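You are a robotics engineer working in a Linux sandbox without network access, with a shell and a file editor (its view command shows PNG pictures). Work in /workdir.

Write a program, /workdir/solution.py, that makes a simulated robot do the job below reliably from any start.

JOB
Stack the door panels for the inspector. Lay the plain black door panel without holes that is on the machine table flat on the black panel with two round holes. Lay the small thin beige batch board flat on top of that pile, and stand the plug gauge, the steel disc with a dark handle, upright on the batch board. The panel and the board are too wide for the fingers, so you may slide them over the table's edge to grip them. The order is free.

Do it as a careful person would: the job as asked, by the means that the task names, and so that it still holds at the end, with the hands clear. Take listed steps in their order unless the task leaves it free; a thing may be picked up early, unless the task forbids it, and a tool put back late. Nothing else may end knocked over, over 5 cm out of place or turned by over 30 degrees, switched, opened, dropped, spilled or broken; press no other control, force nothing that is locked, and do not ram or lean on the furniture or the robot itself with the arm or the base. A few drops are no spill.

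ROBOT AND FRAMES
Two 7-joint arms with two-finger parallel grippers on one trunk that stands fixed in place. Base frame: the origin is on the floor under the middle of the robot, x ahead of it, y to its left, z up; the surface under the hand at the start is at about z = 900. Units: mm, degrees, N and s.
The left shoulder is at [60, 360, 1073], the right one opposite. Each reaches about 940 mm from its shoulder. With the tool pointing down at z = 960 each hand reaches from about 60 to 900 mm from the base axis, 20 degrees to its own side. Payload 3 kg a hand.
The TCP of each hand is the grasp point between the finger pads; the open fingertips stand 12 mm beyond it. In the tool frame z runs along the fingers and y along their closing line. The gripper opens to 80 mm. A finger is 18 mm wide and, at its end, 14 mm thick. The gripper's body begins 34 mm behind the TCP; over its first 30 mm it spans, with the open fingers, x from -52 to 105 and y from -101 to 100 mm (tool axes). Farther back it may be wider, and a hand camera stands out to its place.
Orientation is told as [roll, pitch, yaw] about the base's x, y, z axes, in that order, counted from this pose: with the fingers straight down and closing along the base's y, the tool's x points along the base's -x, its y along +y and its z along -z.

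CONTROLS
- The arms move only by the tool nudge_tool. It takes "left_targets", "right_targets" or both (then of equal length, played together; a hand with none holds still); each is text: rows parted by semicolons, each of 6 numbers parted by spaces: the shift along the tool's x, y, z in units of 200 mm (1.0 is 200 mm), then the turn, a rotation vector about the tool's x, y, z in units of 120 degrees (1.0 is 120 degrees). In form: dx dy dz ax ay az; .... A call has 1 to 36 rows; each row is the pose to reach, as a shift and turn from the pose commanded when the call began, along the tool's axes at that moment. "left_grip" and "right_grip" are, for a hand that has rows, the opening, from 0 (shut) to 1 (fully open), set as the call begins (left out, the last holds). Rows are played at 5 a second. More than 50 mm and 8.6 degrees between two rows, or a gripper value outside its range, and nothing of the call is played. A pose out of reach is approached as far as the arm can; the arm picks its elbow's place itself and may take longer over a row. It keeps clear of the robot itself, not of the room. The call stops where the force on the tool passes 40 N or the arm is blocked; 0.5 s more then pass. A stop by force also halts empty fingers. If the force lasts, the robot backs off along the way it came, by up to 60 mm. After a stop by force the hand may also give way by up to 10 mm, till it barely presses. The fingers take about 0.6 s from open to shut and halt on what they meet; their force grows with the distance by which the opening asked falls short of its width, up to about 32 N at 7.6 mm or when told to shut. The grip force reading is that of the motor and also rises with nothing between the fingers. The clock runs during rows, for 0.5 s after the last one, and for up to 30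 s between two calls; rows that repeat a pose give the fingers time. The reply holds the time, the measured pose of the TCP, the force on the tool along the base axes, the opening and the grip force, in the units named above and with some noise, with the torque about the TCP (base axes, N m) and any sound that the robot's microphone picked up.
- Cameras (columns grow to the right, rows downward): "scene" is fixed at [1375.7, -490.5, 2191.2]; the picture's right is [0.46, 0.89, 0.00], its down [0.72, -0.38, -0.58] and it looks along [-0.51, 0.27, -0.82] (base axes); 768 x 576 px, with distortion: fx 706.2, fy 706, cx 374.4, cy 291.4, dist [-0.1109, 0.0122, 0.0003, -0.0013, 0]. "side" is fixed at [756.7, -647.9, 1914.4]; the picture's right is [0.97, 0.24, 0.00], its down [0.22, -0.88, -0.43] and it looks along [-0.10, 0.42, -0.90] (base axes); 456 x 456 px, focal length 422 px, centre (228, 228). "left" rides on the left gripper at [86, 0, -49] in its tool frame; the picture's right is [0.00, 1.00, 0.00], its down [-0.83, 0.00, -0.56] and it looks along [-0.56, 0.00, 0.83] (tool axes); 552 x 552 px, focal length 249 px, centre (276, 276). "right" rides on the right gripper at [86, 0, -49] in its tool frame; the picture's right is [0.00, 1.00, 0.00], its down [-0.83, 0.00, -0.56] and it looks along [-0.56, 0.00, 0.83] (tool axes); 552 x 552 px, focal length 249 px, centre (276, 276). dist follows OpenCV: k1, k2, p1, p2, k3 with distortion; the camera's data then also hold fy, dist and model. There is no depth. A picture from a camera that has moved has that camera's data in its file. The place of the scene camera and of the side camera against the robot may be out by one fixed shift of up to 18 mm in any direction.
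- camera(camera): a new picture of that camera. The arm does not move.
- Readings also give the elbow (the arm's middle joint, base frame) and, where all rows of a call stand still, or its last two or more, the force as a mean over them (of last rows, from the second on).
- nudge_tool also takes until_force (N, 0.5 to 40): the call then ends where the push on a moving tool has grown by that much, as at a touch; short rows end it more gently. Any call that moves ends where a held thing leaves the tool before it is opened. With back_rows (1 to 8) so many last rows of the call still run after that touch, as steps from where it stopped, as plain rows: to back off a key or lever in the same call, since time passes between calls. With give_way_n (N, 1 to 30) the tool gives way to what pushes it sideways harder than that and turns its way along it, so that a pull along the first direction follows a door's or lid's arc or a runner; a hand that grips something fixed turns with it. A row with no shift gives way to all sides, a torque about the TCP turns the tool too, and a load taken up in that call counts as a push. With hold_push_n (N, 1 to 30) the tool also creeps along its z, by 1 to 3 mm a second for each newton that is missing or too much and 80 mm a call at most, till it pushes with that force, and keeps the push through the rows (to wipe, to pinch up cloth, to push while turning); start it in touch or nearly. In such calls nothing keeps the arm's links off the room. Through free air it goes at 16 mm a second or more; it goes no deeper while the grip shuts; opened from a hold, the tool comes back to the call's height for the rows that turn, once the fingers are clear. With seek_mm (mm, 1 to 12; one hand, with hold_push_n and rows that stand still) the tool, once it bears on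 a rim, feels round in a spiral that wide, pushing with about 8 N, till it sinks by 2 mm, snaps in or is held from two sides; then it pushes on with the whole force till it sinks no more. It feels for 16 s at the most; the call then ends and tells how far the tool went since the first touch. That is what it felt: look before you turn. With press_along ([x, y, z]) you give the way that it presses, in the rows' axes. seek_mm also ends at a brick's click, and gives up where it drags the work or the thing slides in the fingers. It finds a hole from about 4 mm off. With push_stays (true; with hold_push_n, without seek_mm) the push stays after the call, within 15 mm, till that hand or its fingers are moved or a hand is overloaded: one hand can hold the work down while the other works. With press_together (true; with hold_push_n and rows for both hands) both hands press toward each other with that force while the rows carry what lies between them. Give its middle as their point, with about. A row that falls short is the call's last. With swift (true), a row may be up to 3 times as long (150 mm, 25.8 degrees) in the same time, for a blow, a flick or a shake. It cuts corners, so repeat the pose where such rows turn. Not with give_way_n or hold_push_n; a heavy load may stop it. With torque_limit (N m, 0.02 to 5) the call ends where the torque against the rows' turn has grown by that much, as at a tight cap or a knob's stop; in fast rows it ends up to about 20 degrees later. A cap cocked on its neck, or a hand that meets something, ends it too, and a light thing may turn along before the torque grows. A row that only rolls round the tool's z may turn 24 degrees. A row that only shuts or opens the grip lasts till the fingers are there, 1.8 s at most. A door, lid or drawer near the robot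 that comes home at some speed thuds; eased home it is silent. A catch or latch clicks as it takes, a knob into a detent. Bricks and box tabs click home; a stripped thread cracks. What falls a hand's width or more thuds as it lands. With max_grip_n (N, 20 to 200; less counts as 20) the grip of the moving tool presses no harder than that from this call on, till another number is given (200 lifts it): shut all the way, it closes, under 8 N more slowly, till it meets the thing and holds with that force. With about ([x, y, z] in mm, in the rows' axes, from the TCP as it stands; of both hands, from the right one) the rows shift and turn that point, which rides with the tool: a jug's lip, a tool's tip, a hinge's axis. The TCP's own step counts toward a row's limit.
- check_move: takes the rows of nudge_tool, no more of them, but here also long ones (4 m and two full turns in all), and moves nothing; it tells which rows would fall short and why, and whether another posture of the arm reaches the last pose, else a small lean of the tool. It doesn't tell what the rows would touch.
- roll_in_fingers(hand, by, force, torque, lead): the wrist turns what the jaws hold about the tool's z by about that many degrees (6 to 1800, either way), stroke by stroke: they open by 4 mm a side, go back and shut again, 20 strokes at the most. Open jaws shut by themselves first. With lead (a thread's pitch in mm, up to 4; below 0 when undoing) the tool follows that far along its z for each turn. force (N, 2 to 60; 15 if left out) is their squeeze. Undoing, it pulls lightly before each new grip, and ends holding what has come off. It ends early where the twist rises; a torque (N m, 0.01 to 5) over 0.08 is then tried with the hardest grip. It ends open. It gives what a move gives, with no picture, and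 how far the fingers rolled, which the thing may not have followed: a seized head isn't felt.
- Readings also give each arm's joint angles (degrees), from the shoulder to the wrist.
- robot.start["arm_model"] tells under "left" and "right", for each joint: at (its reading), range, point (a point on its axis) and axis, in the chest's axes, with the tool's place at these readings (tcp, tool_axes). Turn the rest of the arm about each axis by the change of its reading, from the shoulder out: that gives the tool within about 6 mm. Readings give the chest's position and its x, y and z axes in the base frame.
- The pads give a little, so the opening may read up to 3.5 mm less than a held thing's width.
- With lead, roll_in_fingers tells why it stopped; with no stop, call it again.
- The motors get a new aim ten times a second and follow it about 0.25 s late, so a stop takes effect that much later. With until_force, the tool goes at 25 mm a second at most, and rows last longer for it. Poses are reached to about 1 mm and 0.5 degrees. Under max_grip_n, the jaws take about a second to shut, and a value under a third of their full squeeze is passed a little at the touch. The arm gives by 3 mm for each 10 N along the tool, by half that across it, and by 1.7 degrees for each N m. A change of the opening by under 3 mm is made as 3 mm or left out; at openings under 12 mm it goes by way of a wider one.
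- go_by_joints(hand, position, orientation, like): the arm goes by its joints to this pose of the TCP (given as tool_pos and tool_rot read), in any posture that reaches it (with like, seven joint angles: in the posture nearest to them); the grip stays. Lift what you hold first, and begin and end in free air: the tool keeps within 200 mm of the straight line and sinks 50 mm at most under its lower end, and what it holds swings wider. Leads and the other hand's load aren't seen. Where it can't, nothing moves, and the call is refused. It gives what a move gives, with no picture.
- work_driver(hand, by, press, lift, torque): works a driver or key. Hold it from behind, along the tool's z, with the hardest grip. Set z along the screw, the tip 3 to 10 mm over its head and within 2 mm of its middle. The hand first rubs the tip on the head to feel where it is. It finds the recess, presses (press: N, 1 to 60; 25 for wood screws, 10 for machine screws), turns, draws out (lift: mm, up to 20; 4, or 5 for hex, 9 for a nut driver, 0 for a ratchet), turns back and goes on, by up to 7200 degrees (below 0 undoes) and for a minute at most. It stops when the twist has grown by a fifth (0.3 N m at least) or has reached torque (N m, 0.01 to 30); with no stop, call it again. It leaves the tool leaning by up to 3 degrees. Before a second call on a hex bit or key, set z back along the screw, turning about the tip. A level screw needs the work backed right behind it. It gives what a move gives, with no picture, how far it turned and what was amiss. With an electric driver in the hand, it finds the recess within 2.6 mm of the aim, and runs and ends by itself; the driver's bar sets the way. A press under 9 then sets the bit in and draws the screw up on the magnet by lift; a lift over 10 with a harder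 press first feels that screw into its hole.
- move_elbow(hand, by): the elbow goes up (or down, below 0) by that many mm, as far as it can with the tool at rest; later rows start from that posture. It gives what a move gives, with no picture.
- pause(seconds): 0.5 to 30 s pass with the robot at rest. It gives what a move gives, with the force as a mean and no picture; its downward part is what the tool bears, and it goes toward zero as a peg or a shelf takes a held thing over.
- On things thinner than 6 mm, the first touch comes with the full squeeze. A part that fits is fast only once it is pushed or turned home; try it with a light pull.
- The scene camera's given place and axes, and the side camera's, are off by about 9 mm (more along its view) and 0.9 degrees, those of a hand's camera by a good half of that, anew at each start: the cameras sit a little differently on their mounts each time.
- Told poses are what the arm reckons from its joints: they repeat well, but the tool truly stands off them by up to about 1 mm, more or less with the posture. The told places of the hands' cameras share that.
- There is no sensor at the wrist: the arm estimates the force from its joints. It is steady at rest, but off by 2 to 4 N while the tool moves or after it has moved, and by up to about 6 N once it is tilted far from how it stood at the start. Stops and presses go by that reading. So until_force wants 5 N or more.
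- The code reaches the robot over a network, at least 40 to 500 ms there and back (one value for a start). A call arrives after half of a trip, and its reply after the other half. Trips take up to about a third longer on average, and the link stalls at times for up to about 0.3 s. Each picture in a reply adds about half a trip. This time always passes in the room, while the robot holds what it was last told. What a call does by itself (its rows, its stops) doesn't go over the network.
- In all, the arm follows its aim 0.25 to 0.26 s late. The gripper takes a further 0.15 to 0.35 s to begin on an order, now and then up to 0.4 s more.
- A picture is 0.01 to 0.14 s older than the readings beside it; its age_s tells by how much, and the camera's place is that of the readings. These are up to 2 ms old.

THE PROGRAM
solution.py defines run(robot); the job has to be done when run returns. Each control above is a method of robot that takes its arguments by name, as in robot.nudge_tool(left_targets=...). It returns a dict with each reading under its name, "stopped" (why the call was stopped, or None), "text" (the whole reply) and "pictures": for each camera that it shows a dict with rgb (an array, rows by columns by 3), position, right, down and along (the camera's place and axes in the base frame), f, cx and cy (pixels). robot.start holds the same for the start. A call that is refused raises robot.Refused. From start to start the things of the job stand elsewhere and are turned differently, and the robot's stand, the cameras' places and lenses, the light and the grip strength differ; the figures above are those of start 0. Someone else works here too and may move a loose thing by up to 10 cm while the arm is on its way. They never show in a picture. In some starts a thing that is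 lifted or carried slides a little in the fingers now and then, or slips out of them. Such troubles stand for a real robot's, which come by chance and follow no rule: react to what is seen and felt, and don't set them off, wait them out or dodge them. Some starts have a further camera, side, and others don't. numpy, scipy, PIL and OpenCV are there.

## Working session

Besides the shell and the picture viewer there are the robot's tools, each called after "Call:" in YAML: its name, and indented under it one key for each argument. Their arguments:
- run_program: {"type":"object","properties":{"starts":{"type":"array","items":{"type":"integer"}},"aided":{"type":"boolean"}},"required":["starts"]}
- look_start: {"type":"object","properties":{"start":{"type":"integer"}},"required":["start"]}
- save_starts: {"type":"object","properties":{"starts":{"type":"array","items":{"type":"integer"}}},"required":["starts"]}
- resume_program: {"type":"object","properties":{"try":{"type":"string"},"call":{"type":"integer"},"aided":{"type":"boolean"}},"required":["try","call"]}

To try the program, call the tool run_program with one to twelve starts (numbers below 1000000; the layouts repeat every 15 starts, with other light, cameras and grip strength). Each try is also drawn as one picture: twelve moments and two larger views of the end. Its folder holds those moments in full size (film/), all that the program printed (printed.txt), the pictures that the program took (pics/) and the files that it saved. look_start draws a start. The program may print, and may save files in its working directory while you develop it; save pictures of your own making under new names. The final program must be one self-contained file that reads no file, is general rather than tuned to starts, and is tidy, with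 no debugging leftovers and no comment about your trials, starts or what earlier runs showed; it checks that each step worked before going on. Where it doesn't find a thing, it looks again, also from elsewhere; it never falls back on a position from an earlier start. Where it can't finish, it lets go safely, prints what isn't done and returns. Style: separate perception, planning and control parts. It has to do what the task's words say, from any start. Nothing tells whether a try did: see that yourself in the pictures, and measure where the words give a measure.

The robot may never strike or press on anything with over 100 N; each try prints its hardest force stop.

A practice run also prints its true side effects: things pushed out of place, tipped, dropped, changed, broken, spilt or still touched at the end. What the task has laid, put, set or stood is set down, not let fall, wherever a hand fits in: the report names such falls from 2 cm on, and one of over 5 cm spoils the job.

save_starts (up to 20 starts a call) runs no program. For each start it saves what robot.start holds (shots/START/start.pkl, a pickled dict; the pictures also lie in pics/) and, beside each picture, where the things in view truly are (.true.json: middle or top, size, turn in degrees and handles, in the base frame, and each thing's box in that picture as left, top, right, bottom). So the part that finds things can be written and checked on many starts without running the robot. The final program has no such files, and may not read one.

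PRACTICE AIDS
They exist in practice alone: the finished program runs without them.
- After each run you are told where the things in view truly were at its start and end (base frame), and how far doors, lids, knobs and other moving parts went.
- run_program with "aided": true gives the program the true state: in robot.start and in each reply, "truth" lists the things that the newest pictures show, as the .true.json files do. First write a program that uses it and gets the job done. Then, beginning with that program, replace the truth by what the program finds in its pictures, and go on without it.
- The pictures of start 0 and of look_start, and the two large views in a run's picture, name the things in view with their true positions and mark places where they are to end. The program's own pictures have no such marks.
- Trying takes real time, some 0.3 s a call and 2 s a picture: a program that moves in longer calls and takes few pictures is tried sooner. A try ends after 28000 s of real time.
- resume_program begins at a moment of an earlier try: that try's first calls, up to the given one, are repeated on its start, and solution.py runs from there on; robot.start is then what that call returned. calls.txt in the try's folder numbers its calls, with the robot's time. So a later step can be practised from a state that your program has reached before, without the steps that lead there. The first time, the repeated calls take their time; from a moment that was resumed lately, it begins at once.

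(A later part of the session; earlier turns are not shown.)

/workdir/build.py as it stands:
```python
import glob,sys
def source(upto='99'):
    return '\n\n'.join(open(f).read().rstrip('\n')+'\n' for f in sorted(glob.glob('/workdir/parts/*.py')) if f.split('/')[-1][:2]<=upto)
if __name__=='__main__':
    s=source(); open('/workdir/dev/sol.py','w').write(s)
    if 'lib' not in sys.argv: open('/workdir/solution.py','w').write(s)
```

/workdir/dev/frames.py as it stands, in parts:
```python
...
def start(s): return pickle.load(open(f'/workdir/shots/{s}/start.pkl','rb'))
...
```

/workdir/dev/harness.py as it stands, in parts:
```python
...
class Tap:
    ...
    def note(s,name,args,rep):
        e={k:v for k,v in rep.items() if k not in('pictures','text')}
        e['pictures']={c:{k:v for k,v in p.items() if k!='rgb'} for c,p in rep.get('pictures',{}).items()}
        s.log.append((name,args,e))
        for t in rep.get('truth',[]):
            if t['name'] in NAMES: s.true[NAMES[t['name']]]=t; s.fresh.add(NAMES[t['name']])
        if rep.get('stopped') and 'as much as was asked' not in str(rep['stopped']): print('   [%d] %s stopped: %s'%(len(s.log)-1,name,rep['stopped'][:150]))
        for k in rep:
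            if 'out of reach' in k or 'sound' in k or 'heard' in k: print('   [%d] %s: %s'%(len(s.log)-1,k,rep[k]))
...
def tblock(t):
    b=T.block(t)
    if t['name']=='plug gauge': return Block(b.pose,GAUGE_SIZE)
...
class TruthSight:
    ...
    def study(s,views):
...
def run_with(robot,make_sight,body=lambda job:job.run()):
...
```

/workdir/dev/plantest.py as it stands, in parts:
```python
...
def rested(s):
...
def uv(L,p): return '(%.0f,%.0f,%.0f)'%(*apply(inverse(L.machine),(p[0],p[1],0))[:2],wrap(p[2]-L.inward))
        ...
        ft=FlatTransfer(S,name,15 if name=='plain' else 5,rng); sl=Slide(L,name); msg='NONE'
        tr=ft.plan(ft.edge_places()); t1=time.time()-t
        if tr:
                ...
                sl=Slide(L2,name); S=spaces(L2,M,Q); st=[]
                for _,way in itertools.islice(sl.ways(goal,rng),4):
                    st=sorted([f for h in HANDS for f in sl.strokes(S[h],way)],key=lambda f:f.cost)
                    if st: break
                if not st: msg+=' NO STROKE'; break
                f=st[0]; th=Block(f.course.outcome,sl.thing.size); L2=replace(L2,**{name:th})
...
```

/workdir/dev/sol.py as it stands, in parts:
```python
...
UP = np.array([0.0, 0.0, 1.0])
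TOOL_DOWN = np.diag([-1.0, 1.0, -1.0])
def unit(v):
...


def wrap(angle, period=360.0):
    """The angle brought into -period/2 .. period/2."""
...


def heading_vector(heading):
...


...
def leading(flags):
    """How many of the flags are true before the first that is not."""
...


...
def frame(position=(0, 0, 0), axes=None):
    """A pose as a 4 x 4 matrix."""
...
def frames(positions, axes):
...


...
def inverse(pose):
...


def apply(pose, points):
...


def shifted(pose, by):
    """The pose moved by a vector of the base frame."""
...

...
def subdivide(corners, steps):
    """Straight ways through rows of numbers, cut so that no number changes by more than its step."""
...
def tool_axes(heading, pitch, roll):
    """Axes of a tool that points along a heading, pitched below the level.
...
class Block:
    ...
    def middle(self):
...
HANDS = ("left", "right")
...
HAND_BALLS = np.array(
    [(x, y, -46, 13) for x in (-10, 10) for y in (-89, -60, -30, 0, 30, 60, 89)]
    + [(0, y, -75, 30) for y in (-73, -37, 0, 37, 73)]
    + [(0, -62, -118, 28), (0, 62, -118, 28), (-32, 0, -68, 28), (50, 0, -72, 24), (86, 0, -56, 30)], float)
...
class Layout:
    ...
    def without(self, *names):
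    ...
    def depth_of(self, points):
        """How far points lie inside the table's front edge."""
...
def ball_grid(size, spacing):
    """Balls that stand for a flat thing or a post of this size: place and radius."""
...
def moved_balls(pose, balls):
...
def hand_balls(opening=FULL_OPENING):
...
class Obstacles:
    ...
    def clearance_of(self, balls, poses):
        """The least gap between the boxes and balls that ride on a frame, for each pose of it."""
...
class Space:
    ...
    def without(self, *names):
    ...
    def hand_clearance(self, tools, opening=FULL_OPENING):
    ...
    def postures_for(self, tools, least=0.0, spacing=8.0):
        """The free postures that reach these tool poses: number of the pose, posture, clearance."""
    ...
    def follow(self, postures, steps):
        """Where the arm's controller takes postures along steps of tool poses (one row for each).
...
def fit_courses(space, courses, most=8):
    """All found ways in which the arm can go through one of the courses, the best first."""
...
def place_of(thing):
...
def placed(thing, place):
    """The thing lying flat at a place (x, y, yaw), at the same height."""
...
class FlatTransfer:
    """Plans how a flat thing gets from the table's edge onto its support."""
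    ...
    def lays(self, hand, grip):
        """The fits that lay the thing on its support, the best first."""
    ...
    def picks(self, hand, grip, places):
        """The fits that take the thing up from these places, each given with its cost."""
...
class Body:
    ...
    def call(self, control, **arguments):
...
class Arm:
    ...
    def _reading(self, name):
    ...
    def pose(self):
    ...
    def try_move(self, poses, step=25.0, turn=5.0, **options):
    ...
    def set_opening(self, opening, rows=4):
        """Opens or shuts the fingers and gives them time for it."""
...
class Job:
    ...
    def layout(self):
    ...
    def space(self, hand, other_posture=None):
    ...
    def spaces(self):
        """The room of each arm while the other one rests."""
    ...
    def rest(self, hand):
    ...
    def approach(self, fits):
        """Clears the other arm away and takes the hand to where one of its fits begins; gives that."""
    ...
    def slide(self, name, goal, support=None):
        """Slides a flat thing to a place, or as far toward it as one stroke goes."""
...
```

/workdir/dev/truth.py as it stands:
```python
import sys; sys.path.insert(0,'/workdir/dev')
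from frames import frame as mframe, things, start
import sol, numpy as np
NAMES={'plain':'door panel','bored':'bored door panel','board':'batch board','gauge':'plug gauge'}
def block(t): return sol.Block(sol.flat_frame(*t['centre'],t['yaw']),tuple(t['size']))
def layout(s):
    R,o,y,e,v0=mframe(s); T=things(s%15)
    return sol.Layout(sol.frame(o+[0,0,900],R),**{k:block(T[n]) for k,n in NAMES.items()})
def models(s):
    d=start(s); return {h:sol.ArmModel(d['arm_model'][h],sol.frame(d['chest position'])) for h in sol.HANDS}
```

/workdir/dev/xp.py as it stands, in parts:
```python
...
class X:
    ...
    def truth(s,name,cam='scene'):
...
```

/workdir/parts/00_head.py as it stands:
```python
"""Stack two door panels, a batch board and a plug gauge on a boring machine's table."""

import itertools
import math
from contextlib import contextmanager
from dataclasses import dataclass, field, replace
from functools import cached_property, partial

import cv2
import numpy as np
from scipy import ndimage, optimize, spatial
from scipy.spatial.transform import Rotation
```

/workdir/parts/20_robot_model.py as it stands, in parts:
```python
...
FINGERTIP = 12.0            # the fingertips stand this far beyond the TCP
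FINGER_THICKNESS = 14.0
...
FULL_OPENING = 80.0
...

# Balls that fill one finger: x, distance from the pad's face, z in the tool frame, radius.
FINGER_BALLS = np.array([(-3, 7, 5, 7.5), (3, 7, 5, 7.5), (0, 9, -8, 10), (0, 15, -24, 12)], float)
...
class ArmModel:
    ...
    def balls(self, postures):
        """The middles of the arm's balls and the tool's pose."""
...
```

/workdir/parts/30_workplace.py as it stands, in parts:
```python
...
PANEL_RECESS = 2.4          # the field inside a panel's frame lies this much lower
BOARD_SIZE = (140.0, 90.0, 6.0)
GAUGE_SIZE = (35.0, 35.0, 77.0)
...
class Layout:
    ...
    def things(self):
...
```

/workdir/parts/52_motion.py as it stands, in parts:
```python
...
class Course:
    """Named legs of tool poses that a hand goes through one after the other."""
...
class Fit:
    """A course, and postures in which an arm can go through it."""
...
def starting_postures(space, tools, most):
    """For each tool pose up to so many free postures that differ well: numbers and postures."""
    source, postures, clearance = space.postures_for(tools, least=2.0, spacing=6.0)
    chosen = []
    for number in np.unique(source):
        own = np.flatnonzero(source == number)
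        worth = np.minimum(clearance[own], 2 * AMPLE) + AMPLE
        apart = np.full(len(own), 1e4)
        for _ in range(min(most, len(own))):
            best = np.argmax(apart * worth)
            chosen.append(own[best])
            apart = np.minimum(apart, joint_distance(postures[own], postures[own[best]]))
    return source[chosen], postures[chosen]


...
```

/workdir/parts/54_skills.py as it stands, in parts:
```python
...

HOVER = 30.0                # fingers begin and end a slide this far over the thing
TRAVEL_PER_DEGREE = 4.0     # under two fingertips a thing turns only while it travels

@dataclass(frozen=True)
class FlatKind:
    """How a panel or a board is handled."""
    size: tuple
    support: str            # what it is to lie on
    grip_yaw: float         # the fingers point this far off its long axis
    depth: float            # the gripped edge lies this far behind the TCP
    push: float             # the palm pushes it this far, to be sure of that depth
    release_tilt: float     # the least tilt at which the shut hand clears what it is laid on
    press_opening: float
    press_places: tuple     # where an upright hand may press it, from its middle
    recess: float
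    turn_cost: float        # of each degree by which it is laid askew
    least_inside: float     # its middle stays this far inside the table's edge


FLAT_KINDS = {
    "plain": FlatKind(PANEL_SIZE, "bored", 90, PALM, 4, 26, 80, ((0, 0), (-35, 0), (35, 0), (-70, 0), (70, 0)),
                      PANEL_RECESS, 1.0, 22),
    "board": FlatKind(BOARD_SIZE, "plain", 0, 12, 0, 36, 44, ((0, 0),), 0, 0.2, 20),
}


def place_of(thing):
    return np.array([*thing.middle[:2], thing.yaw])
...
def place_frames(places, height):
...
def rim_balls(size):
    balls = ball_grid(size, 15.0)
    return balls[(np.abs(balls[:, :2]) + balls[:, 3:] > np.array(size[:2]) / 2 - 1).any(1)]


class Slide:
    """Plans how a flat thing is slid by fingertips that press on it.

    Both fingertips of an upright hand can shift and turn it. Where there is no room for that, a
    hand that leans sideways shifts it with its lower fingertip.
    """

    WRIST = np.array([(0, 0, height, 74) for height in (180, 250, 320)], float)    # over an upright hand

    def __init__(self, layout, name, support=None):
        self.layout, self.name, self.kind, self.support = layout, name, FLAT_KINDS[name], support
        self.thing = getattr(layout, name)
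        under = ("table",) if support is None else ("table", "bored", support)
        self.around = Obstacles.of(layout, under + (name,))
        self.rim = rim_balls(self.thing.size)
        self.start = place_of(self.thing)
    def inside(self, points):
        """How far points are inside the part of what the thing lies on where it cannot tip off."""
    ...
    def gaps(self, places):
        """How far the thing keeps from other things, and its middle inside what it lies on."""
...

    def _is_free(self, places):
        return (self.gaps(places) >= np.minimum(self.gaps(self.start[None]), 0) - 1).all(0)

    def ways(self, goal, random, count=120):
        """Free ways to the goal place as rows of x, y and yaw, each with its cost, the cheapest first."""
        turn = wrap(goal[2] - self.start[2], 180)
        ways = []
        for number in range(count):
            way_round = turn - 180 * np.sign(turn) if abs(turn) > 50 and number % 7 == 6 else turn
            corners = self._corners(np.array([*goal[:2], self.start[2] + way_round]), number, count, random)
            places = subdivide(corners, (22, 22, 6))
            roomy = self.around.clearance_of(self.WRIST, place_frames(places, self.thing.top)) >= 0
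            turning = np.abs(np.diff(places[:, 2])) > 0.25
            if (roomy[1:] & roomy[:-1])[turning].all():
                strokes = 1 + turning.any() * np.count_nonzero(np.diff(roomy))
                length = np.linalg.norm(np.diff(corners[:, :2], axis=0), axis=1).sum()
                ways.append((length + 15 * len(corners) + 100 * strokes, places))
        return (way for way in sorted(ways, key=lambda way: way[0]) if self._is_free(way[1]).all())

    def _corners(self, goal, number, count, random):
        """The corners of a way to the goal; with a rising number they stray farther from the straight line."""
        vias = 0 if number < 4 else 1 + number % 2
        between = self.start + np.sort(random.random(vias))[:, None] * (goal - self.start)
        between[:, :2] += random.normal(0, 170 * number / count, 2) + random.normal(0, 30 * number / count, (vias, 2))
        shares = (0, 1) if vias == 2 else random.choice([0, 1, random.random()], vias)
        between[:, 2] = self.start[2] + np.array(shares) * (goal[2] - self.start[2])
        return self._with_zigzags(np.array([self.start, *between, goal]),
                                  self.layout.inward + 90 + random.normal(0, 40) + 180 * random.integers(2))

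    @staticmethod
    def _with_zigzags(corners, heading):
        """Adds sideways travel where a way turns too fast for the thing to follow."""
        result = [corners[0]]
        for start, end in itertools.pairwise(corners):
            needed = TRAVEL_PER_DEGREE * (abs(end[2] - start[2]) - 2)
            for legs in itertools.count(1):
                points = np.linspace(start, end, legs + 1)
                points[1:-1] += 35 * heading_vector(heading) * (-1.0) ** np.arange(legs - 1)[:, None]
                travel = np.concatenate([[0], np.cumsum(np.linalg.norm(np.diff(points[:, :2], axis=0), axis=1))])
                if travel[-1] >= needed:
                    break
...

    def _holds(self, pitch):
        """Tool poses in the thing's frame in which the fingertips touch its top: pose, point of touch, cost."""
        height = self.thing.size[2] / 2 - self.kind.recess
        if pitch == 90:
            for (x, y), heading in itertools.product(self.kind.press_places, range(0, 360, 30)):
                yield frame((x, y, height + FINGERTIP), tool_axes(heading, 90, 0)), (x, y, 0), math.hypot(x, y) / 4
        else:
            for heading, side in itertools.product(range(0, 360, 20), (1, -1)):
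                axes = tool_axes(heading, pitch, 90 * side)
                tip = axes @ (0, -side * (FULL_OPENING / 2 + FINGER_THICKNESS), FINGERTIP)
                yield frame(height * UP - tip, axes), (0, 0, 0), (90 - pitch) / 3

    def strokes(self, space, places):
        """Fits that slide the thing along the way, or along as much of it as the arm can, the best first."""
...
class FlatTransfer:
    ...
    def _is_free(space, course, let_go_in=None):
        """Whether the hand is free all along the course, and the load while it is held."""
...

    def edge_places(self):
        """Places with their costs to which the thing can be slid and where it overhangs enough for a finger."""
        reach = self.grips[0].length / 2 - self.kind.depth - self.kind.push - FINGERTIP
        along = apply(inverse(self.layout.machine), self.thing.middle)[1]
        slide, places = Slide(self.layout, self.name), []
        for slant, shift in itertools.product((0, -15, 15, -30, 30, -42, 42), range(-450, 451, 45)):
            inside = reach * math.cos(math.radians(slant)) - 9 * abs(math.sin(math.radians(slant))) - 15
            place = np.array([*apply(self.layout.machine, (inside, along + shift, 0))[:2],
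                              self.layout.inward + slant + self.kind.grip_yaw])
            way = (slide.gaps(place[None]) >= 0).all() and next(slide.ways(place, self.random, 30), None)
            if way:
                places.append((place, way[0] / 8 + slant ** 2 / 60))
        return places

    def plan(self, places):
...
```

```bash
cd /workdir; python3 - <<'EOF'
p='/workdir/parts/54_skills.py'; s=open(p).read()
a=s.index('    def _is_free(self, places):'); b=s.index('    def _holds(self, pitch):')
new='''    def _is_free(self, places):
        return (self.gaps(places) >= np.minimum(self.gaps(self.start[None]), 0) - 1).all(0)

    def _is_roomy(self, places):
        return self.around.clearance_of(self.WRIST, place_frames(places, self.thing.top)) >= 0

    def _allows(self, start, end):
        """Whether the thing can be slid straight from one place to another."""
        places, turn = subdivide([start, end], self.STEP), abs(end[2] - start[2])
        return self._is_free(places).all() and (turn < 3 or (
            np.linalg.norm(end[:2] - start[:2]) >= TRAVEL_PER_DEGREE * (turn - 3) and self._is_roomy(places).all()))

    @cached_property
    def _lattice(self):
        """A lattice of places round the start, with the cost of getting to each and the place before it."""
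        depth = int(self.layout.depth_of(self.thing.middle) // self.STEP[0])
        shape, first = (max(depth, 12) + 8, 57, 36), (max(depth, 0) + 1, 28, 0)
        cells = np.indices(shape).reshape(3, -1).T
        places = self.start + ((cells - first) * self.STEP) @ self.layout.machine[:3, :3].T
        free = self._is_free(places).reshape(shape)
        roomy = self._is_roomy(places[::shape[2]]).reshape(shape[:2] + (1,)) & free
        numbers, links = np.arange(len(cells)).reshape(shape), []
        for x, y, sense in itertools.product(range(-3, 4), range(-3, 4), (-1, 0, 1)):
            count = max(abs(x), abs(y))
            if count in (1, 3):
                move = np.array([x, y, sense * count])
                ends = np.roll(numbers, -move, (0, 1, 2))
                usable = ((0 <= cells[:, :2] + move[:2]) & (cells[:, :2] + move[:2] < shape[:2])).all(1).reshape(shape)
                for share in np.arange(count + 1) / count:
                    usable &= np.roll(roomy if sense else free, -np.rint(share * move).astype(int), (0, 1, 2))
                costs = math.hypot(x, y) * self.STEP[0] + 12 + 80 * (roomy != roomy.ravel()[ends])
                links.append((costs[usable], numbers[usable], ends[usable]))
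        costs, starts, ends = map(np.concatenate, zip(*links))
        return places, *csgraph.dijkstra(csr_matrix((costs, (starts, ends)), (len(cells),) * 2),
                                         indices=numbers[first], return_predecessors=True)

    def _nearest_node(self, goal):
        """The node of the lattice from which a goal place is best reached, and the cost of all the way."""
        places, costs, _ = self._lattice
        distances = np.linalg.norm(places[:, :2] - goal[:2], axis=1)
        costs = np.where((distances < 1.5 * self.STEP[0]) & (np.abs(wrap(places[:, 2] - goal[2], 180)) < 2.6),
                         costs + 1.2 * distances, np.inf)
        return costs.argmin(), costs.min()

    def cost(self, goal):
        return self._nearest_node(goal)[1] if self._is_free(goal[None])[0] else np.inf

    def way(self, goal):
        """The way to a goal place in short steps, as rows of x, y and yaw; None if there is none."""
        (places, _, before), (node, cost) = self._lattice, self._nearest_node(goal)
        if cost == np.inf:
            return None
        corners = [goal]
        while node >= 0:
            corners.append(places[node])
            node = before[node]
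        corners = np.array(corners[::-1])
        corners[:, 2] = np.unwrap(corners[:, 2], period=180)
        kept = [0]
        while kept[-1] < len(corners) - 1:
            kept.append(next(later for later in range(len(corners) - 1, kept[-1], -1)
                             if later == kept[-1] + 1 or self._allows(corners[kept[-1]], corners[later])))
        return subdivide(corners[kept], self.STEP)

'''
s=s[:a]+new+s[b:]
s=s.replace('''    WRIST = np.array([(0, 0, height, 74)''','''    STEP = np.array([20.0, 20.0, 5.0])
    WRIST = np.array([(0, 0, height, 74)''')
s=s.replace('''            way = (slide.gaps(place[None]) >= 0).all() and next(slide.ways(place, self.random, 30), None)
            if way:
                places.append((place, way[0] / 8 + slant ** 2 / 60))
        return places
''','''            places.append((place, slide.cost(place) / 8 + slant ** 2 / 60))
        return [(place, cost) for place, cost in places if cost < np.inf]
''').replace('''    def edge_places(self):
        """Places with''','''    def edge_places(self, slide):
        """Places with''').replace("        slide, places = Slide(self.layout, self.name), []\n","        places = []\n")
s=s.replace("ball_grid(size, 15.0)\n    return balls[(np.abs","ball_grid(size, 20.0)\n    return balls[(np.abs")
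open(p,'w').write(s)
p='/workdir/parts/00_head.py'; s=open(p).read()
s=s.replace("from scipy.spatial.transform","from scipy.sparse import csgraph, csr_matrix\nfrom scipy.spatial.transform")
open(p,'w').write(s)
p='/workdir/dev/plantest.py'; s=open(p).read()
s=s.replace("ft.edge_places()","ft.edge_places(sl)").replace('''                for _,way in itertools.islice(sl.ways(goal,rng),4):
                    st=sorted([f for h in HANDS for f in sl.strokes(S[h],way)],key=lambda f:f.cost)
                    if st: break
''','''                way=sl.way(goal)
                if way is None: msg+=' NO WAY'; break
                st=sorted([f for h in HANDS for f in sl.strokes(S[h],way)],key=lambda f:f.cost)
''')
open(p,'w').write(s)
EOF
export OMP_NUM_THREADS=1 OPENBLAS_NUM_THREADS=1; python3 build.py lib; cd dev; (python3 plantest.py 0 1 2 3 4 5 6 > /tmp/a.txt 2>&1 &  python3 plantest.py 7 8 9 10 11 12 13 14 > /tmp/b.txt 2>&1; wait); cat /tmp/a.txt /tmp/b.txt | grep -v gauge | grep -e plain -e NO -e Error
```

```text
0 plain NONE t 2.3
1 plain r r90 t30 spot (25,-19,132) cl 25 | lay head 149 cost 10 cl 38 | carry 96 cl 19 | t1 3.4 | from (130,71,161) NO STROKE t 3.9
2 plain l r90 t30 spot (35,98,60) cl 24 | lay head 8 cost 32 cl 38 | carry 64 cl 15 | t1 7.0 | from (153,-82,12) NO STROKE t 7.4
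2 board l r90 t50 spot (31,-858,0) cl 44 | lay head 98 cost 4 cl 37 | carry 30 cl 22 | t1 3.6 | from (211,-903,44) NO STROKE t 3.9
3 plain r r90 t50 spot (35,-63,120) cl 28 | lay head 174 cost 0 cl 40 | carry 58 cl 17 | t1 2.9 | from (162,27,119) NO STROKE t 3.3
4 plain r r90 t50 spot (43,-102,105) cl 28 | lay head 165 cost 0 cl 31 | carry 70 cl 20 | t1 3.6 | from (130,-12,150) NO STROKE t 4.0
5 plain r r-90 t50 spot (43,-130,105) cl 27 | lay head 18 cost 0 cl 31 | carry 44 cl 20 | t1 4.7 | from (97,-40,-101) NO STROKE t 5.1
6 plain r r90 t50 spot (48,-305,90) cl 39 | lay head -90 cost 0 cl 42 | carry 27 cl 21 | t1 5.4 | from (136,55,-154) NO STROKE t 5.8
7 plain r r-90 t50 spot (35,-41,60) cl 32 | lay head -28 cost 34 cl 25 | carry 53 cl 10 | t1 3.3 | from (117,94,-121) NO STROKE t 3.7
8 plain r r90 t50 spot (43,-152,105) cl 32 | lay head -178 cost 0 cl 37 | carry 101 cl 20 | t1 3.5 | from (137,73,-37) NO STROKE t 3.9
9 plain NONE t 3.0
10 plain l r-90 t30 spot (48,40,90) cl 36 | lay head 40 cost 10 cl 46 | carry 127 cl 22 | t1 5.4 | from (159,-5,-88) NO STROKE t 5.8
11 plain r r90 t50 spot (43,-243,105) cl 39 | lay head 11 cost 0 cl 24 | carry 86 cl 20 | t1 4.6 | from (210,72,-98) NO STROKE t 5.0
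12 plain NONE t 4.1
13 plain NONE t 3.4
14 plain r r90 t50 spot (48,-215,90) cl 42 | lay head -41 cost 87 cl 32 | carry 57 cl 10 | t1 3.9 | from (126,10,-24) NO STROKE t 4.4
```

```bash
cd /workdir/dev; export OMP_NUM_THREADS=1 OPENBLAS_NUM_THREADS=1; cat > dbg1.py <<'EOF'
import truth,sol,numpy as np,sys
from sol import *
from plantest import *
for s in (0,9,5):
    L,M,Q=rested(s); S=spaces(L,M,Q); sl=Slide(L,'plain'); rng=np.random.default_rng(0)
    ft=FlatTransfer(S,'plain',15,rng); ep=ft.edge_places(sl)
    print(s,'gaps',sl.gaps(sl.start[None]).T,'reached',np.isfinite(sl._lattice[1]).sum(),[(uv(L,p),round(c)) for p,c in ep][:20])
    for h in HANDS:
        for g in ft.grips: print(h,g.roll,g.tilt,len(ft.lays(h,g)),len(ft.picks(h,g,ep)),end=' | ')
    print()
    way=sl.way(min(ep,key=lambda e:e[1])[0]); print([uv(L,p) for p in way])
    poses=place_frames(way,909)
    for pitch in (74,60):
        out=[]
        for hold,pt,c in sl._holds(pitch):
            t=poses[:2]@hold; cl=S['left'].without('plain')
            out.append((round(float(cl.hand_clearance(frames(t[:,:3,3]+30*UP,t[:,:3,:3])).min())),round(float(cl.room.clearance_of(HAND_BALLS,t).min())),round(t[0,2,3])))
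        print(pitch,out[:12])
EOF
python3 dbg1.py
```

```text
0 gaps [[ 4.92578125 82.        ]] reached 27 []
left 90 50 97 0 | left -90 50 91 0 | left 90 30 99 0 | left -90 30 104 0 | right 90 50 144 0 | right -90 50 116 0 | right 90 30 159 0 | right -90 30 140 0 | Traceback (most recent call last):
  File "/workdir/dev/dbg1.py", line 11, in <module>
    way=sl.way(min(ep,key=lambda e:e[1])[0]); print([uv(L,p) for p in way])
               ~~~^^^^^^^^^^^^^^^^^^^^^^
ValueError: min() iterable argument is empty
```

```bash
cd /workdir; export OMP_NUM_THREADS=1 OPENBLAS_NUM_THREADS=1; sed -i 's/(0, 0, height, 74) for height in (180, 250, 320)/(0, 0, height, 70) for height in (160, 215, 270)/' parts/54_skills.py; python3 build.py lib; cd dev; python3 dbg1.py
```

```text
0 gaps [[ 4.92578125 82.        ]] reached 1466 [('(48,52,90)', 36), ('(48,97,90)', 36), ('(43,52,75)', 34), ('(43,97,75)', 27), ('(43,7,105)', 68), ('(43,52,105)', 51), ('(43,97,105)', 46), ('(43,142,105)', 47), ('(43,187,105)', 55), ('(35,52,60)', 45), ('(35,97,60)', 43), ('(35,52,120)', 67), ('(35,97,120)', 69), ('(35,142,120)', 69), ('(35,187,120)', 68), ('(35,232,120)', 83), ('(25,52,48)', 63), ('(25,97,48)', 65), ('(25,142,48)', 63), ('(25,52,132)', 92)]
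left 90 50 97 3 | left -90 50 91 2 | left 90 30 99 20 | left -90 30 104 39 | right 90 50 144 0 | right -90 50 116 0 | right 90 30 159 22 | right -90 30 140 21 | 
['(104,97,-112)', '(84,104,-112)', '(64,110,-112)', '(44,117,-112)', '(44,107,-108)', '(43,97,-105)']
74 [(4, 23, 942), (4, 23, 942), (-16, 1, 942), (-16, 1, 942), (-28, -12, 942), (-28, -12, 942), (-23, -7, 942), (-23, -7, 942), (-6, 13, 942), (-6, 13, 942), (16, 34, 942), (16, 34, 942)]
60 [(6, 21, 953), (6, 21, 953), (-3, 14, 953), (-3, 14, 953), (-15, 5, 953), (-15, 5, 953), (-10, 9, 953), (-10, 9, 953), (2, 18, 953), (2, 18, 953), (12, 26, 953), (12, 26, 953)]
9 gaps [[23.24105835 97.        ]] reached 2560 [('(48,-73,90)', 46), ('(48,-28,90)', 63), ('(48,17,90)', 72), ('(48,62,90)', 63), ('(43,-73,75)', 35), ('(43,-28,75)', 53), ('(43,17,75)', 59), ('(43,62,75)', 54), ('(43,107,75)', 52), ('(43,-73,105)', 59), ('(43,-28,105)', 77), ('(43,17,105)', 83), ('(43,62,105)', 89), ('(43,107,105)', 99), ('(43,152,105)', 109), ('(43,197,105)', 125), ('(35,-73,60)', 93), ('(35,-28,60)', 87), ('(35,17,60)', 79), ('(35,62,60)', 62)]
left 90 50 141 14 | left -90 50 152 5 | left 90 30 162 15 | left -90 30 184 6 | right 90 50 281 5 | right -90 50 227 26 | right 90 30 315 61 | right -90 30 287 41 | 
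['(119,-73,-115)', '(99,-73,-115)', '(79,-73,-115)', '(59,-73,-115)', '(39,-73,-115)', '(39,-93,-110)', '(39,-73,-105)', '(43,-73,-105)']
74 [(-6, 19, 942), (-6, 19, 942), (-5, 20, 942), (-5, 20, 942), (3, 26, 942), (3, 26, 942), (15, 35, 942), (15, 35, 942), (28, 45, 942), (28, 45, 942), (19, 40, 942), (24, 40, 942)]
60 [(-4, 25, 953), (-4, 25, 953), (-2, 27, 953), (-2, 27, 953), (11, 34, 953), (11, 34, 953), (23, 34, 953), (23, 34, 953), (15, 29, 953), (15, 29, 953), (5, 21, 953), (5, 21, 953)]
5 gaps [[82.77325439 75.        ]] reached 3492 [('(48,-175,90)', 35), ('(48,-130,90)', 31), ('(48,-85,90)', 30), ('(48,-40,90)', 46), ('(48,5,90)', 52), ('(48,50,90)', 54), ('(48,95,90)', 40), ('(43,-175,75)', 39), ('(43,-130,75)', 31), ('(43,-85,75)', 30), ('(43,-40,75)', 46), ('(43,5,75)', 52), ('(43,50,75)', 57), ('(43,95,75)', 39), ('(43,-175,105)', 42), ('(43,-130,105)', 43), ('(43,-85,105)', 43), ('(43,-40,105)', 59), ('(43,5,105)', 65), ('(43,50,105)', 70)]
left 90 50 144 31 | left -90 50 131 20 | left 90 30 199 45 | left -90 30 191 76 | right 90 50 220 17 | right -90 50 187 38 | right 90 30 260 67 | right -90 30 249 58 | 
['(97,-40,-101)', '(84,-60,-101)', '(70,-80,-101)', '(57,-100,-101)', '(47,-90,-96)', '(37,-80,-91)', '(48,-85,-90)']
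74 [(-3, 21, 942), (-3, 21, 942), (8, 29, 942), (8, 29, 942), (20, 39, 942), (20, 39, 942), (15, 35, 942), (18, 35, 942), (2, 21, 942), (2, 21, 942), (-14, 3, 942), (-14, 3, 942)]
60 [(12, 28, 953), (12, 28, 953), (8, 23, 953), (8, 23, 953), (0, 16, 953), (0, 16, 953), (-10, 9, 953), (-10, 9, 953), (-20, 0, 953), (-20, 0, 953), (-30, -11, 953), (-30, -11, 953)]
```

```bash
cd /workdir; export OMP_NUM_THREADS=1 OPENBLAS_NUM_THREADS=1; cd dev; python3 -c "
import truth,sol,numpy as np
m=truth.models(0)['right']; print(np.round(sol.apply(sol.inverse(m.tool_at_zero),m.ball_places[-6:,:3])))
print({k:(v['centre'],v['size']) for k,v in truth.things(0).items() if 'head' in k or 'bit' in k})"; cd ..
python3 - <<'EOF'
p='/workdir/parts/54_skills.py'; s=open(p).read()
a=s.index('    def _holds(self, pitch):'); b=s.index('@dataclass(frozen=True)\nclass EdgeGrip')
new='''    def _holds(self, pitch):
        """Tool poses in the thing's frame in which the fingertips touch its top: pose, point of touch, cost."""
        top, opening = self.thing.size[2] / 2, self.kind.press_opening
        for (x, y), heading in itertools.product(self.kind.press_places, range(0, 360, 30)):
            if pitch == 90:
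                axes = tool_axes(heading, 90, 0)
                tips = (x, y, 0) + np.outer((1, -1), axes[:, 1]) * (opening + FINGER_THICKNESS) / 2
                sunk = {self.kind.sunk_at(tip) for tip in tips}
                if len(sunk) == 1 and None not in sunk:
                    yield frame((x, y, top - sunk.pop() + FINGERTIP), axes), (x, y, 0), math.hypot(x, y) / 10
            elif (sunk := self.kind.sunk_at((x, y))) is not None:
                for side in (1, -1):
                    axes = tool_axes(heading, pitch, 90 * side)
                    tip = axes @ (0, -side * (FULL_OPENING / 2 + FINGER_THICKNESS), FINGERTIP)
                    yield frame((x, y, top - sunk) - tip, axes), (x, y, 0), math.hypot(x, y) / 10 + (90 - pitch) / 2

    def strokes(self, space, places):
        """Fits that slide the thing along the way, or along as much of it as the arm can, the best first."""
        turning = np.abs(np.diff(places[:, 2])) > 0.25
        straight = np.abs(np.diff(places[:, :2], axis=0) - (places[1, :2] - places[0, :2])).max(1) < 1
        shifting = places[:1 + max(leading(~turning), leading(straight))] * (1, 1, 0) + (0, 0, places[0, 2])
        shifting = shifting[:max(1, leading(self._is_free(shifting)))]
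        whole = len(places) + 2 * turning[:len(shifting) - 1].sum()
        fits = (self._strokes(space, places, len(places), 90) + self._strokes(space, shifting, whole, 72)
                + self._strokes(space, shifting, whole, 58))
        return sorted(fits, key=lambda fit: fit.cost)

    def _strokes(self, space, places, whole, pitch, most=40):
        """The fits along the places with the hand at this pitch; the whole way has so many places."""
        if len(places) < 2:
            return []
        poses, clear = place_frames(places, self.thing.middle[2]), space.without(self.name)
        opening = self.kind.press_opening if pitch == 90 else FULL_OPENING
        holds, points, costs = map(np.array, zip(*self._holds(pitch)))
        touching = poses @ holds[:, None]
        hovering = frame(HOVER * UP) @ touching
        offsets = np.einsum("sij,hj->hsi", poses[:, :3, :3], points)
        travel = unit(np.diff(poses[:, :3, 3], axis=0) + 1e-9)
        levers = np.abs(np.cross(offsets[:, 1:], travel)[..., 2])
        free = np.all([
            clear.room.clearance_of(np.concatenate([hand_balls(opening), WRIST_BALLS]), hovering.reshape(-1, 4, 4)) >= 8,
            clear.room.clearance_of(HAND_BALLS, touching.reshape(-1, 4, 4)) >= 8,
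            self.inside((offsets + poses[:, :3, 3]).reshape(-1, 3)) >= -6], axis=0).reshape(len(holds), -1)
        free[:, 1:] &= levers <= (85 if pitch == 90 else 45)
        counts, costs = np.array([leading(flags) for flags in free]), costs + levers.mean(1) / 4

        def cost_of(hold, count):
            return costs[hold] + (count < whole) * (250 - 200 * (count / whole) ** 0.5)

        chosen = sorted(np.flatnonzero(counts > 1), key=lambda hold: cost_of(hold, counts[hold]))
        chosen = np.array(chosen[:most] + chosen[most::max(1, len(chosen) // most)], int)
        source, postures = starting_postures(clear, hovering[chosen, 0], 4)
        paths, clearances = clear.follow(postures, np.concatenate([hovering[:, :1], touching], axis=1)[chosen[source]])
        fits = []
        for hold, path, clearance in zip(chosen[source], paths, clearances):
            count = min(counts[hold], leading(clearance[1:] >= 6))
            if count > 1:
                course = Course({"hover": [hovering[hold, 0]], "touch": [touching[hold, 0]],
                                 "slide": list(touching[hold, 1:count]), "leave": [hovering[hold, count - 1]]},
                                cost_of(hold, count), opening, outcome=poses[count - 1])
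                fits.append(Fit(space.hand, course, path[:count + 1], clearance[count]))
        if not fits:
            return []
        _, lifted = clear.follow(np.array([fit.postures[-1] for fit in fits]),
                                 np.array([fit.course.legs["leave"] for fit in fits]))
        return [replace(fit, clearance=min(fit.clearance, gap)) for fit, (gap,) in zip(fits, lifted) if gap >= 3]


'''
s=s[:a]+new+s[b:]
s=s.replace('''    WRIST = np.array([(0, 0, height, 70) for height in (160, 215, 270)], float)    # over an upright hand
''','''    UPRIGHT_WRIST = moved_balls(frame((FINGERTIP + HOVER / 2) * UP, TOOL_DOWN), WRIST_BALLS + (0, 0, 0, 10))
''').replace("self.around.clearance_of(self.WRIST,","self.around.clearance_of(self.UPRIGHT_WRIST,")
s=s.replace("HOVER = 30.0 ","HOVER = 24.0 ")
s=s.replace('''    press_places: tuple     # where an upright hand may press it, from its middle
    recess: float
''','''    press_places: tuple     # where it may be pressed, from its middle
    field: tuple            # length, width and depth of its sunken field
''')
s=s.replace('''    least_inside: float     # its middle stays this far inside the table's edge

''','''    least_inside: float     # its middle stays this far inside the table's edge

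    def sunk_at(self, point):
        """How far its top is sunk under a fingertip at this point; None near an edge or a step."""
        place = np.abs(point[:2])
        beyond_field = (place - np.array(self.field[:2]) / 2).max()
        if (np.array(self.size[:2]) / 2 - place).min() < 14 or (self.field[2] and abs(beyond_field) < 13):
            return None
        return self.field[2] if beyond_field < 0 else 0.0

''')
s=s.replace('''((0, 0), (-35, 0), (35, 0), (-70, 0), (70, 0)),
                      PANEL_RECESS, 1.0, 22),''','''
                      tuple(itertools.product((0, -35, 35, -70, 70, -105, 105, -155, 155), (0, -35, 35, -85, 85))),
                      PANEL_FIELD, 1.0, 22),''').replace("26, 80, \n","26, 80,\n").replace("44, ((0, 0),), 0, 0.2, 20)","44,\n                      tuple(itertools.product((0, -35, 35), (0, -20, 20))), (0, 0, 0), 0.2, 20)")
open(p,'w').write(s)
p='/workdir/parts/30_workplace.py'; s=open(p).read()
s=s.replace("BOARD_SIZE =","PANEL_FIELD = (260.0, 125.0, PANEL_RECESS)\nBOARD_SIZE =",1)
open(p,'w').write(s)
p='/workdir/parts/20_robot_model.py'; s=open(p).read()
s=s.replace("# Balls that fill one finger","# Balls that hold the wrist, on the tool's axis, with some room to spare.\nWRIST_BALLS = np.array([(0, 0, -140, 56), (0, 0, -170, 58), (0, 0, -220, 60), (0, 0, -270, 60)], float)\n\n# Balls that fill one finger")
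open(p,'w').write(s)
p='/workdir/parts/52_motion.py'; s=open(p).read()
s=s.replace('''    source, postures, clearance = space.postures_for(tools, least=2.0, spacing=6.0)
''','''    source, postures, clearance = space.postures_for(np.reshape(tools, (-1, 4, 4)), least=2.0, spacing=6.0)
''')
open(p,'w').write(s)
EOF
python3 build.py lib; cd dev; (python3 plantest.py 0 1 2 3 4 5 6 > /tmp/a.txt 2>&1 &  python3 plantest.py 7 8 9 10 11 12 13 14 > /tmp/b.txt 2>&1; wait); cat /tmp/a.txt /tmp/b.txt | grep -v gauge | grep -e plain -e NO -e Error
```

```text
[[  88.    0. -207.]
 [  43.    0. -207.]
 [   0.    0. -247.]
 [   0.    0. -197.]
 [   0.    0. -147.]
 [   0.    0. -117.]]
0 plain l r-90 t30 spot (43,97,75) cl 23 | lay head 2 cost 32 cl 37 | carry 43 cl 15 | t1 3.5 | from (104,97,-112) > l58 n5 (24,117,-112) > l90 n2 (24,97,-107) > l72 n2 (43,97,-107) > l90 n2 (43,97,-105) t 6.2
1 plain r r90 t50 spot (43,71,105) cl 33 | lay head 149 cost 0 cl 20 | carry 92 cl 14 | t1 5.9 | from (130,71,161) > r58 n5 (50,87,161) > l58 n2 (30,87,161) > r90 n13 (30,67,106) > l58 n2 (43,71,106) t 9.0
2 plain l r90 t30 spot (35,98,60) cl 24 | lay head 8 cost 32 cl 38 | carry 62 cl 15 | t1 6.2 | from (153,-82,12) > l58 n4 (117,-34,12) > l58 n4 (81,-70,12) > l58 n5 (47,-1,12) > l58 n4 (27,59,12) > l90 n10 (27,79,57) t 10.3
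3 plain r r90 t50 spot (35,-63,120) cl 28 | lay head 174 cost 0 cl 40 | carry 58 cl 17 | t1 3.1 | from (162,27,119) NO STROKE t 3.8
4 plain r r90 t50 spot (43,-102,105) cl 28 | lay head 165 cost 0 cl 31 | carry 60 cl 20 | t1 3.4 | from (130,-12,150) > r58 n6 (63,-78,150) > r90 n9 (23,-78,115) > r90 n4 (43,-102,105) t 5.9
5 plain r r-90 t50 spot (43,-130,105) cl 27 | lay head 18 cost 0 cl 31 | carry 44 cl 20 | t1 4.2 | from (97,-40,-101) > l90 n10 (43,-130,-75) t 5.2
6 plain l r-90 t30 spot (35,100,60) cl 40 | lay head -90 cost 10 cl 34 | carry 85 cl 17 | t1 5.1 | from (136,55,-154) > l58 n3 (96,63,-154) > l58 n4 (36,83,-154) > l90 n2 (36,103,-149) > l72 n2 (36,83,-149) > l72 n2 (36,103,-149) t 8.5
7 plain r r90 t50 spot (43,-86,75) cl 43 | lay head -41 cost 47 cl 41 | carry 42 cl 14 | t1 5.7 | from (117,94,-121) > r58 n7 (69,-14,-121) > l58 n3 (42,-41,-121) > r90 n6 (43,-86,-105) t 8.0
8 plain r r90 t50 spot (43,73,105) cl 36 | lay head -178 cost 0 cl 37 | carry 79 cl 14 | t1 3.6 | from (137,73,-37) > r58 n4 (62,73,-37) > l58 n3 (42,93,-37) > r90 n3 (42,93,-47) > r90 n3 (42,133,-57) > l58 n2 (42,153,-57) t 7.3
9 plain r r-90 t50 spot (43,-73,105) cl 34 | lay head -6 cost 0 cl 27 | carry 55 cl 14 | t1 4.2 | from (119,-73,-115) > l90 n14 (43,-73,-75) t 5.1
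10 plain l r-90 t30 spot (48,40,90) cl 36 | lay head 40 cost 10 cl 46 | carry 127 cl 22 | t1 5.3 | from (159,-5,-88) > l90 n2 (140,2,-88) > l58 n3 (103,18,-88) > l58 n3 (66,32,-88) > l58 n2 (48,40,-88) t 8.0
11 plain r r90 t50 spot (43,-243,105) cl 39 | lay head 11 cost 0 cl 24 | carry 86 cl 20 | t1 4.7 | from (210,72,-98) > r58 n11 (130,-128,-98) > l90 n7 (43,-243,-75) t 6.7
12 plain l r-90 t50 spot (43,117,75) cl 32 | lay head -165 cost 22 cl 39 | carry 84 cl 7 | t1 5.5 | from (128,-63,-58) > l58 n5 (61,17,-58) > l58 n2 (41,37,-58) > l58 n2 (21,57,-58) > l90 n8 (28,77,-93) > l90 n3 (28,117,-103) t 9.1
13 plain r r-90 t50 spot (35,27,120) cl 22 | lay head -7 cost 0 cl 29 | carry 107 cl 10 | t1 4.1 | from (123,-18,129) > l58 n3 (83,6,129) > l58 n2 (63,19,129) > l58 n2 (43,29,129) > l58 n2 (23,49,129) > l90 n3 (23,49,119) t 7.6
14 plain r r90 t50 spot (43,-260,105) cl 29 | lay head -41 cost 87 cl 32 | carry 53 cl 10 | t1 3.5 | from (126,10,-24) > r58 n3 (86,-14,-24) > r58 n2 (66,-27,-24) > l90 n3 (26,-47,-24) > r90 n12 (43,-260,-75) t 6.5Traceback (most recent call last):
  File "<string>", line 4, in <module>
    print({k:(v['centre'],v['size']) for k,v in truth.things(0).items() if 'head' in k or 'bit' in k})
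                          ~^^^^^^^^
KeyError: 'size'
```

```bash
cd /workdir; sed -i 's/(0, 0, -140, 56), (0, 0, -170, 58), (0, 0, -220, 60), (0, 0, -270, 60)/(0, 0, -117, 56), (0, 0, -147, 58), (0, 0, -197, 60), (0, 0, -247, 60)/' parts/20_robot_model.py; python3 build.py lib; cat > solution.py <<'EOF'
import sys
sys.path.insert(0, '/workdir/dev')
from harness import *
def body(job):
    job.sight.study(job.body.robot.start["pictures"])
    job.rest('left')
    arm=job.body.arms['right']; home=job.layout.bored.middle.copy()
    def seen():
        rep=job.body.call('camera',camera='scene'); rep=job.body.call('camera',camera='right'); new=tblock(job.body.robot.true['bored']); job.sight.layout=replace(job.layout,bored=new); return new
    for pitch,roll,direction,depth in [(58,90,0,6),(58,90,90,6),(42,160,0,6),(42,160,90,6),(45,135,0,6),(45,135,90,6),(36,172,0,6),(36,172,90,6)]:
      for k in range(2):
        b=job.layout.bored
        axes=tool_axes(0,pitch,roll)
        corners=np.array([(x,y,12) for x in (-9,9) for y in (-54,54)])@axes.T; tip=corners[corners[:,2].argmin()]
        touch=frame(b.middle+6.6*UP-tip,axes)
        by=50*heading_vector(direction); sign=1 if (home-b.middle)@by>=0 else -1; by=by*sign
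        c=Course({"hover":[shifted(touch,30*UP)],"touch":[touch],"slide":[shifted(touch,by)],"leave":[shifted(touch,by+30*UP)]},0,80)
        sp=job.space('right'); fits=fit_courses(sp.without('bored'),[c])
        if not fits or sp.room.clearance_of(HAND_BALLS,touch[None])[0]<0: print('no fit',sp.room.clearance_of(HAND_BALLS,touch[None])); continue
        job.approach(fits)
        arm.move([shifted(touch,4*UP)],step=5); stops=[0,0,0]
        while stops[0]<4 and not arm.try_move([shifted(touch,-depth*UP)],step=.8): stops[0]+=1
        F0=arm._reading('force'); z=arm.pose[2,3]-touch[2,3]
        ok2=arm.try_move([shifted(arm.aim,by)],step=10); F=arm._reading('force'); stops[1]=int(not ok2)
        up=shifted(arm.aim,(depth+25)*UP)
        while stops[2]<4 and not arm.try_move([up],step=4): stops[2]+=1
        new=seen()
        print(pitch,roll,'dir',direction,sign,stops,'z %.1f'%z,round(F0[2]),np.round(F).astype(int),'moved %.0f side %.0f turn %.0f'%((new.middle-b.middle)@unit(by),(new.middle-b.middle)@np.cross(UP,unit(by)),wrap(new.yaw-b.yaw,180)))
    for pitch,spot,shift,turn in [(90,'end',(-40,0),0),(90,'end',(40,0),0),(90,'end',(0,0),20),(90,'end',(0,40),-20),(90,'side',(0,-40),20),(90,'side',(0,0),-20),(60,'side',(-30,0),20),(60,'side',(30,0),-20)]:
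        b=job.layout.bored; b=placed(b,(*b.middle[:2],wrap(b.yaw,180)))
        pt,head=((-155,0),90) if spot=='end' else ((0,87.5),0)
        hold=frame((*pt,6.6+12*math.sin(math.radians(pitch))+9*math.cos(math.radians(pitch))),tool_axes(head,pitch,0 if pitch==90 else 180))
        way=place_frames(subdivide([place_of(b),place_of(b)+(*shift,turn)],(10,10,2)),909)@hold
        c=Course({"hover":[shifted(way[0],30*UP)],"slide":list(way)},0,80)
        sp=job.space('right'); fits=fit_courses(sp.without('bored'),[c])
        if not fits: print('no fit'); continue
        job.approach(fits)
        arm.move([shifted(way[0],4*UP)],step=5); ok=arm.try_move([shifted(way[0],-1.5*UP)],step=.8); z=arm.pose[2,3]-way[0][2,3]
        arm.set_opening(60); arm.set_opening(44,rows=6); w=arm.width; F0=arm._reading('force')
        ok2=arm.try_move([shifted(p,-1.5*UP) for p in way[1:]],step=10,turn=2); w2=arm.width; F=arm._reading('force'); z2=arm.pose[2,3]-way[0][2,3]
        arm.set_opening(70); arm.try_move([shifted(arm.aim,30*UP)],step=5)
        new=seen()
        print('pinch',pitch,spot,shift,turn,ok,ok2,'z %.1f %.1f w'%(z,z2),w,w2,np.round(F0),np.round(F),'moved',np.round(new.middle-b.middle)[:2],wrap(new.yaw-b.yaw,180))
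    job.rest('right')
def run(robot): run_with(robot,TruthSight,body)
EOF
```

```text
(no output)
```

Call:
run_program:
  starts: [14]
  aided: true

```text
start 14: the program ran to its end; ended at 369 s after 242 calls; force stops 3, the hardest at 40 N; side effects: none; picture: runs/020_start14/film.png
truly, at the start (base frame, mm): door panel middle [476.0, 319.0, 909.0], turned -24.0 degrees; bored door panel middle [720.0, -277.0, 909.0], turned 179.0 degrees; batch board middle [413.0, -411.0, 903.0], turned 67.0 degrees; plug gauge middle [602.0, 8.0, 938.0], turned 39.0 degrees; second cup bit middle [496.0, 309.0, 1102.0], turned to 0.0 degrees (shut 0.0, open 360.0); second boring head middle [494.0, 309.0, 1290.0], slid to -0.0 (shut 0.0, open 192.0); second depth wheel middle [449.0, 309.0, 1398.0], turned to 180.0 degrees (shut 0.0, open 180.0); emergency stop button middle [883.0, -520.0, 1090.0], slid to 0.0 (shut 0.0, open 12.0)
truly, at the end (base frame, mm): door panel middle [476.0, 319.0, 909.0], turned -24.0 degrees; bored door panel middle [726.0, -288.0, 909.0], turned -161.0 degrees; batch board middle [413.0, -411.0, 903.0], turned 67.0 degrees; plug gauge middle [602.0, 8.0, 938.0], turned 39.0 degrees
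truly, parts that move: second cup bit turns from 0 (shut) to 360 (open) degrees: 0 at the start, 0 to 0 on the way, 0 at the end; second boring head slides from 0 (shut) to 192 (open) mm: -0 at the start, -0 to -0 on the way, -0 at the end; second depth wheel turns from 0 (shut) to 180 (open) degrees: 180 at the start, 180 to 180 on the way, 180 at the end; emergency stop button slides from 0 (shut) to 12 (open) mm: 0 at the start, 0 to 0 on the way, 0 at the end; first boring head slides from 0 (shut) to 192 (open) mm: -0 at the start, -0 to -0 on the way, -0 at the end; drill head switch turns from 0 (shut) to 90 (open) degrees: 0 at the start, 0 to 0 on the way, 0 at the end; second head switch turns from 0 (shut) to 90 (open) degrees: 90 at the start, 90 to 90 on the way, 90 at the end; first head switch turns from 0 (shut) to 90 (open) degrees: 90 at the start, 90 to 90 on the way, 90 at the end
END calls 243 real 300 steps 0 setbacks 0
```

```bash
cd /workdir; cut -c1-200 runs/020_start14/notes.txt
```

```text
layout 14
58 90 dir 0 1 [0, 0, 0] z -0.8 5 [-12   0   6] moved 48 side 1 turn 0
58 90 dir 0 -1 [0, 0, 0] z -0.7 5 [ 5 -2  5] moved 47 side 0 turn 0
58 90 dir 90 -1 [0, 0, 0] z -0.8 6 [-4  2  7] moved 49 side 1 turn 3
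58 90 dir 90 1 [0, 0, 0] z -0.7 6 [-4 -5  4] moved 48 side -1 turn -1
42 160 dir 0 -1 [0, 0, 0] z -1.5 7 [ 2 -1  5] moved 48 side 0 turn 0
42 160 dir 0 1 [0, 0, 0] z -1.6 8 [-8 -3  4] moved 48 side 0 turn 0
42 160 dir 90 -1 [0, 0, 0] z -1.6 7 [-5  7  6] moved 47 side -1 turn 1
42 160 dir 90 1 [0, 0, 0] z -1.5 9 [-4 -7  7] moved 47 side 0 turn 0
45 135 dir 0 -1 [0, 0, 0] z -1.1 6 [ 2 -1  5] moved 48 side 0 turn -1
45 135 dir 0 1 [0, 0, 0] z -1.3 10 [-9 -1  7] moved 46 side 1 turn 1
45 135 dir 90 -1 [0, 0, 0] z -1.4 7 [-1  5  7] moved 48 side -1 turn 0
45 135 dir 90 1 [0, 0, 0] z -1.4 8 [-4 -5  8] moved 48 side -1 turn 0
36 172 dir 0 1 [0, 0, 0] z -1.7 8 [-11  -2   8] moved 48 side 1 turn 0
36 172 dir 0 -1 [0, 0, 0] z -1.5 6 [3 0 3] moved 47 side -1 turn 0
36 172 dir 90 -1 [0, 0, 0] z -1.5 6 [-3  0  5] moved 48 side 0 turn 3
36 172 dir 90 1 [0, 0, 0] z -1.8 8 [ -5 -10   8] moved 46 side 0 turn 0
pinch 90 end (-40, 0) 0 True True z -0.5 -0.6 w 49.8 49.9 [-5.  0.  2.] [ 2. -2.  3.] moved [-39.   0.] 0.0
pinch 90 end (40, 0) 0 True True z -0.4 -0.3 w 49.8 49.9 [-4.  1.  3.] [-6. -1.  3.] moved [42.  0.] 0.0
   [174] nudge_tool stopped: stopped in row 10 (right hand): the force on the tool passed its limit at 40 N (the readings are from after the stop); the commanded pose is now the m
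pinch 90 end (0, 0) 20 True False z -0.5 -0.4 w 49.8 49.9 [-2.  1.  2.] [-6. -2.  0.] moved [ 1. -2.] 19.0
   [185] nudge_tool stopped: stopped in row 10 (right hand): the force on the tool passed its limit at 40 N (the readings are from after the stop); the commanded pose is now the m
pinch 90 end (0, 40) -20 True False z -0.5 -0.5 w 49.8 49.9 [-2.  1.  3.] [-6. -0.  2.] moved [-1. 32.] -15.0
pinch 90 side (0, -40) 20 True True z -0.6 -0.5 w 49.4 49.5 [-4.  1.  5.] [0. 3. 1.] moved [  0. -41.] 18.0
   [207] nudge_tool stopped: stopped in row 8 (right hand): the force on the tool passed its limit at 40 N (the readings are from after the stop); the commanded pose is now the me
pinch 90 side (0, 0) -20 True False z -0.4 -0.4 w 49.4 49.6 [-3.  0.  2.] [-2.  0.  0.] moved [2. 0.] -10.0
   [222] nudge_tool stopped: stopped in row 10 (right hand): the held thing left the tool; the commanded pose is now the measured one
pinch 60 side (-30, 0) 20 True False z -0.4 2.7 w 49.3 44.3 [-2. -0.  0.] [-1. -1. -1.] moved [-20.  -1.] 7.0
   [233] nudge_tool stopped: stopped in row 10 (right hand): the held thing left the tool; the commanded pose is now the measured one
pinch 60 side (30, 0) -20 True False z -0.6 2.5 w 49.3 43.7 [-1. -2. -0.] [-3. -1. -3.] moved [20.  0.] -5.0
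```

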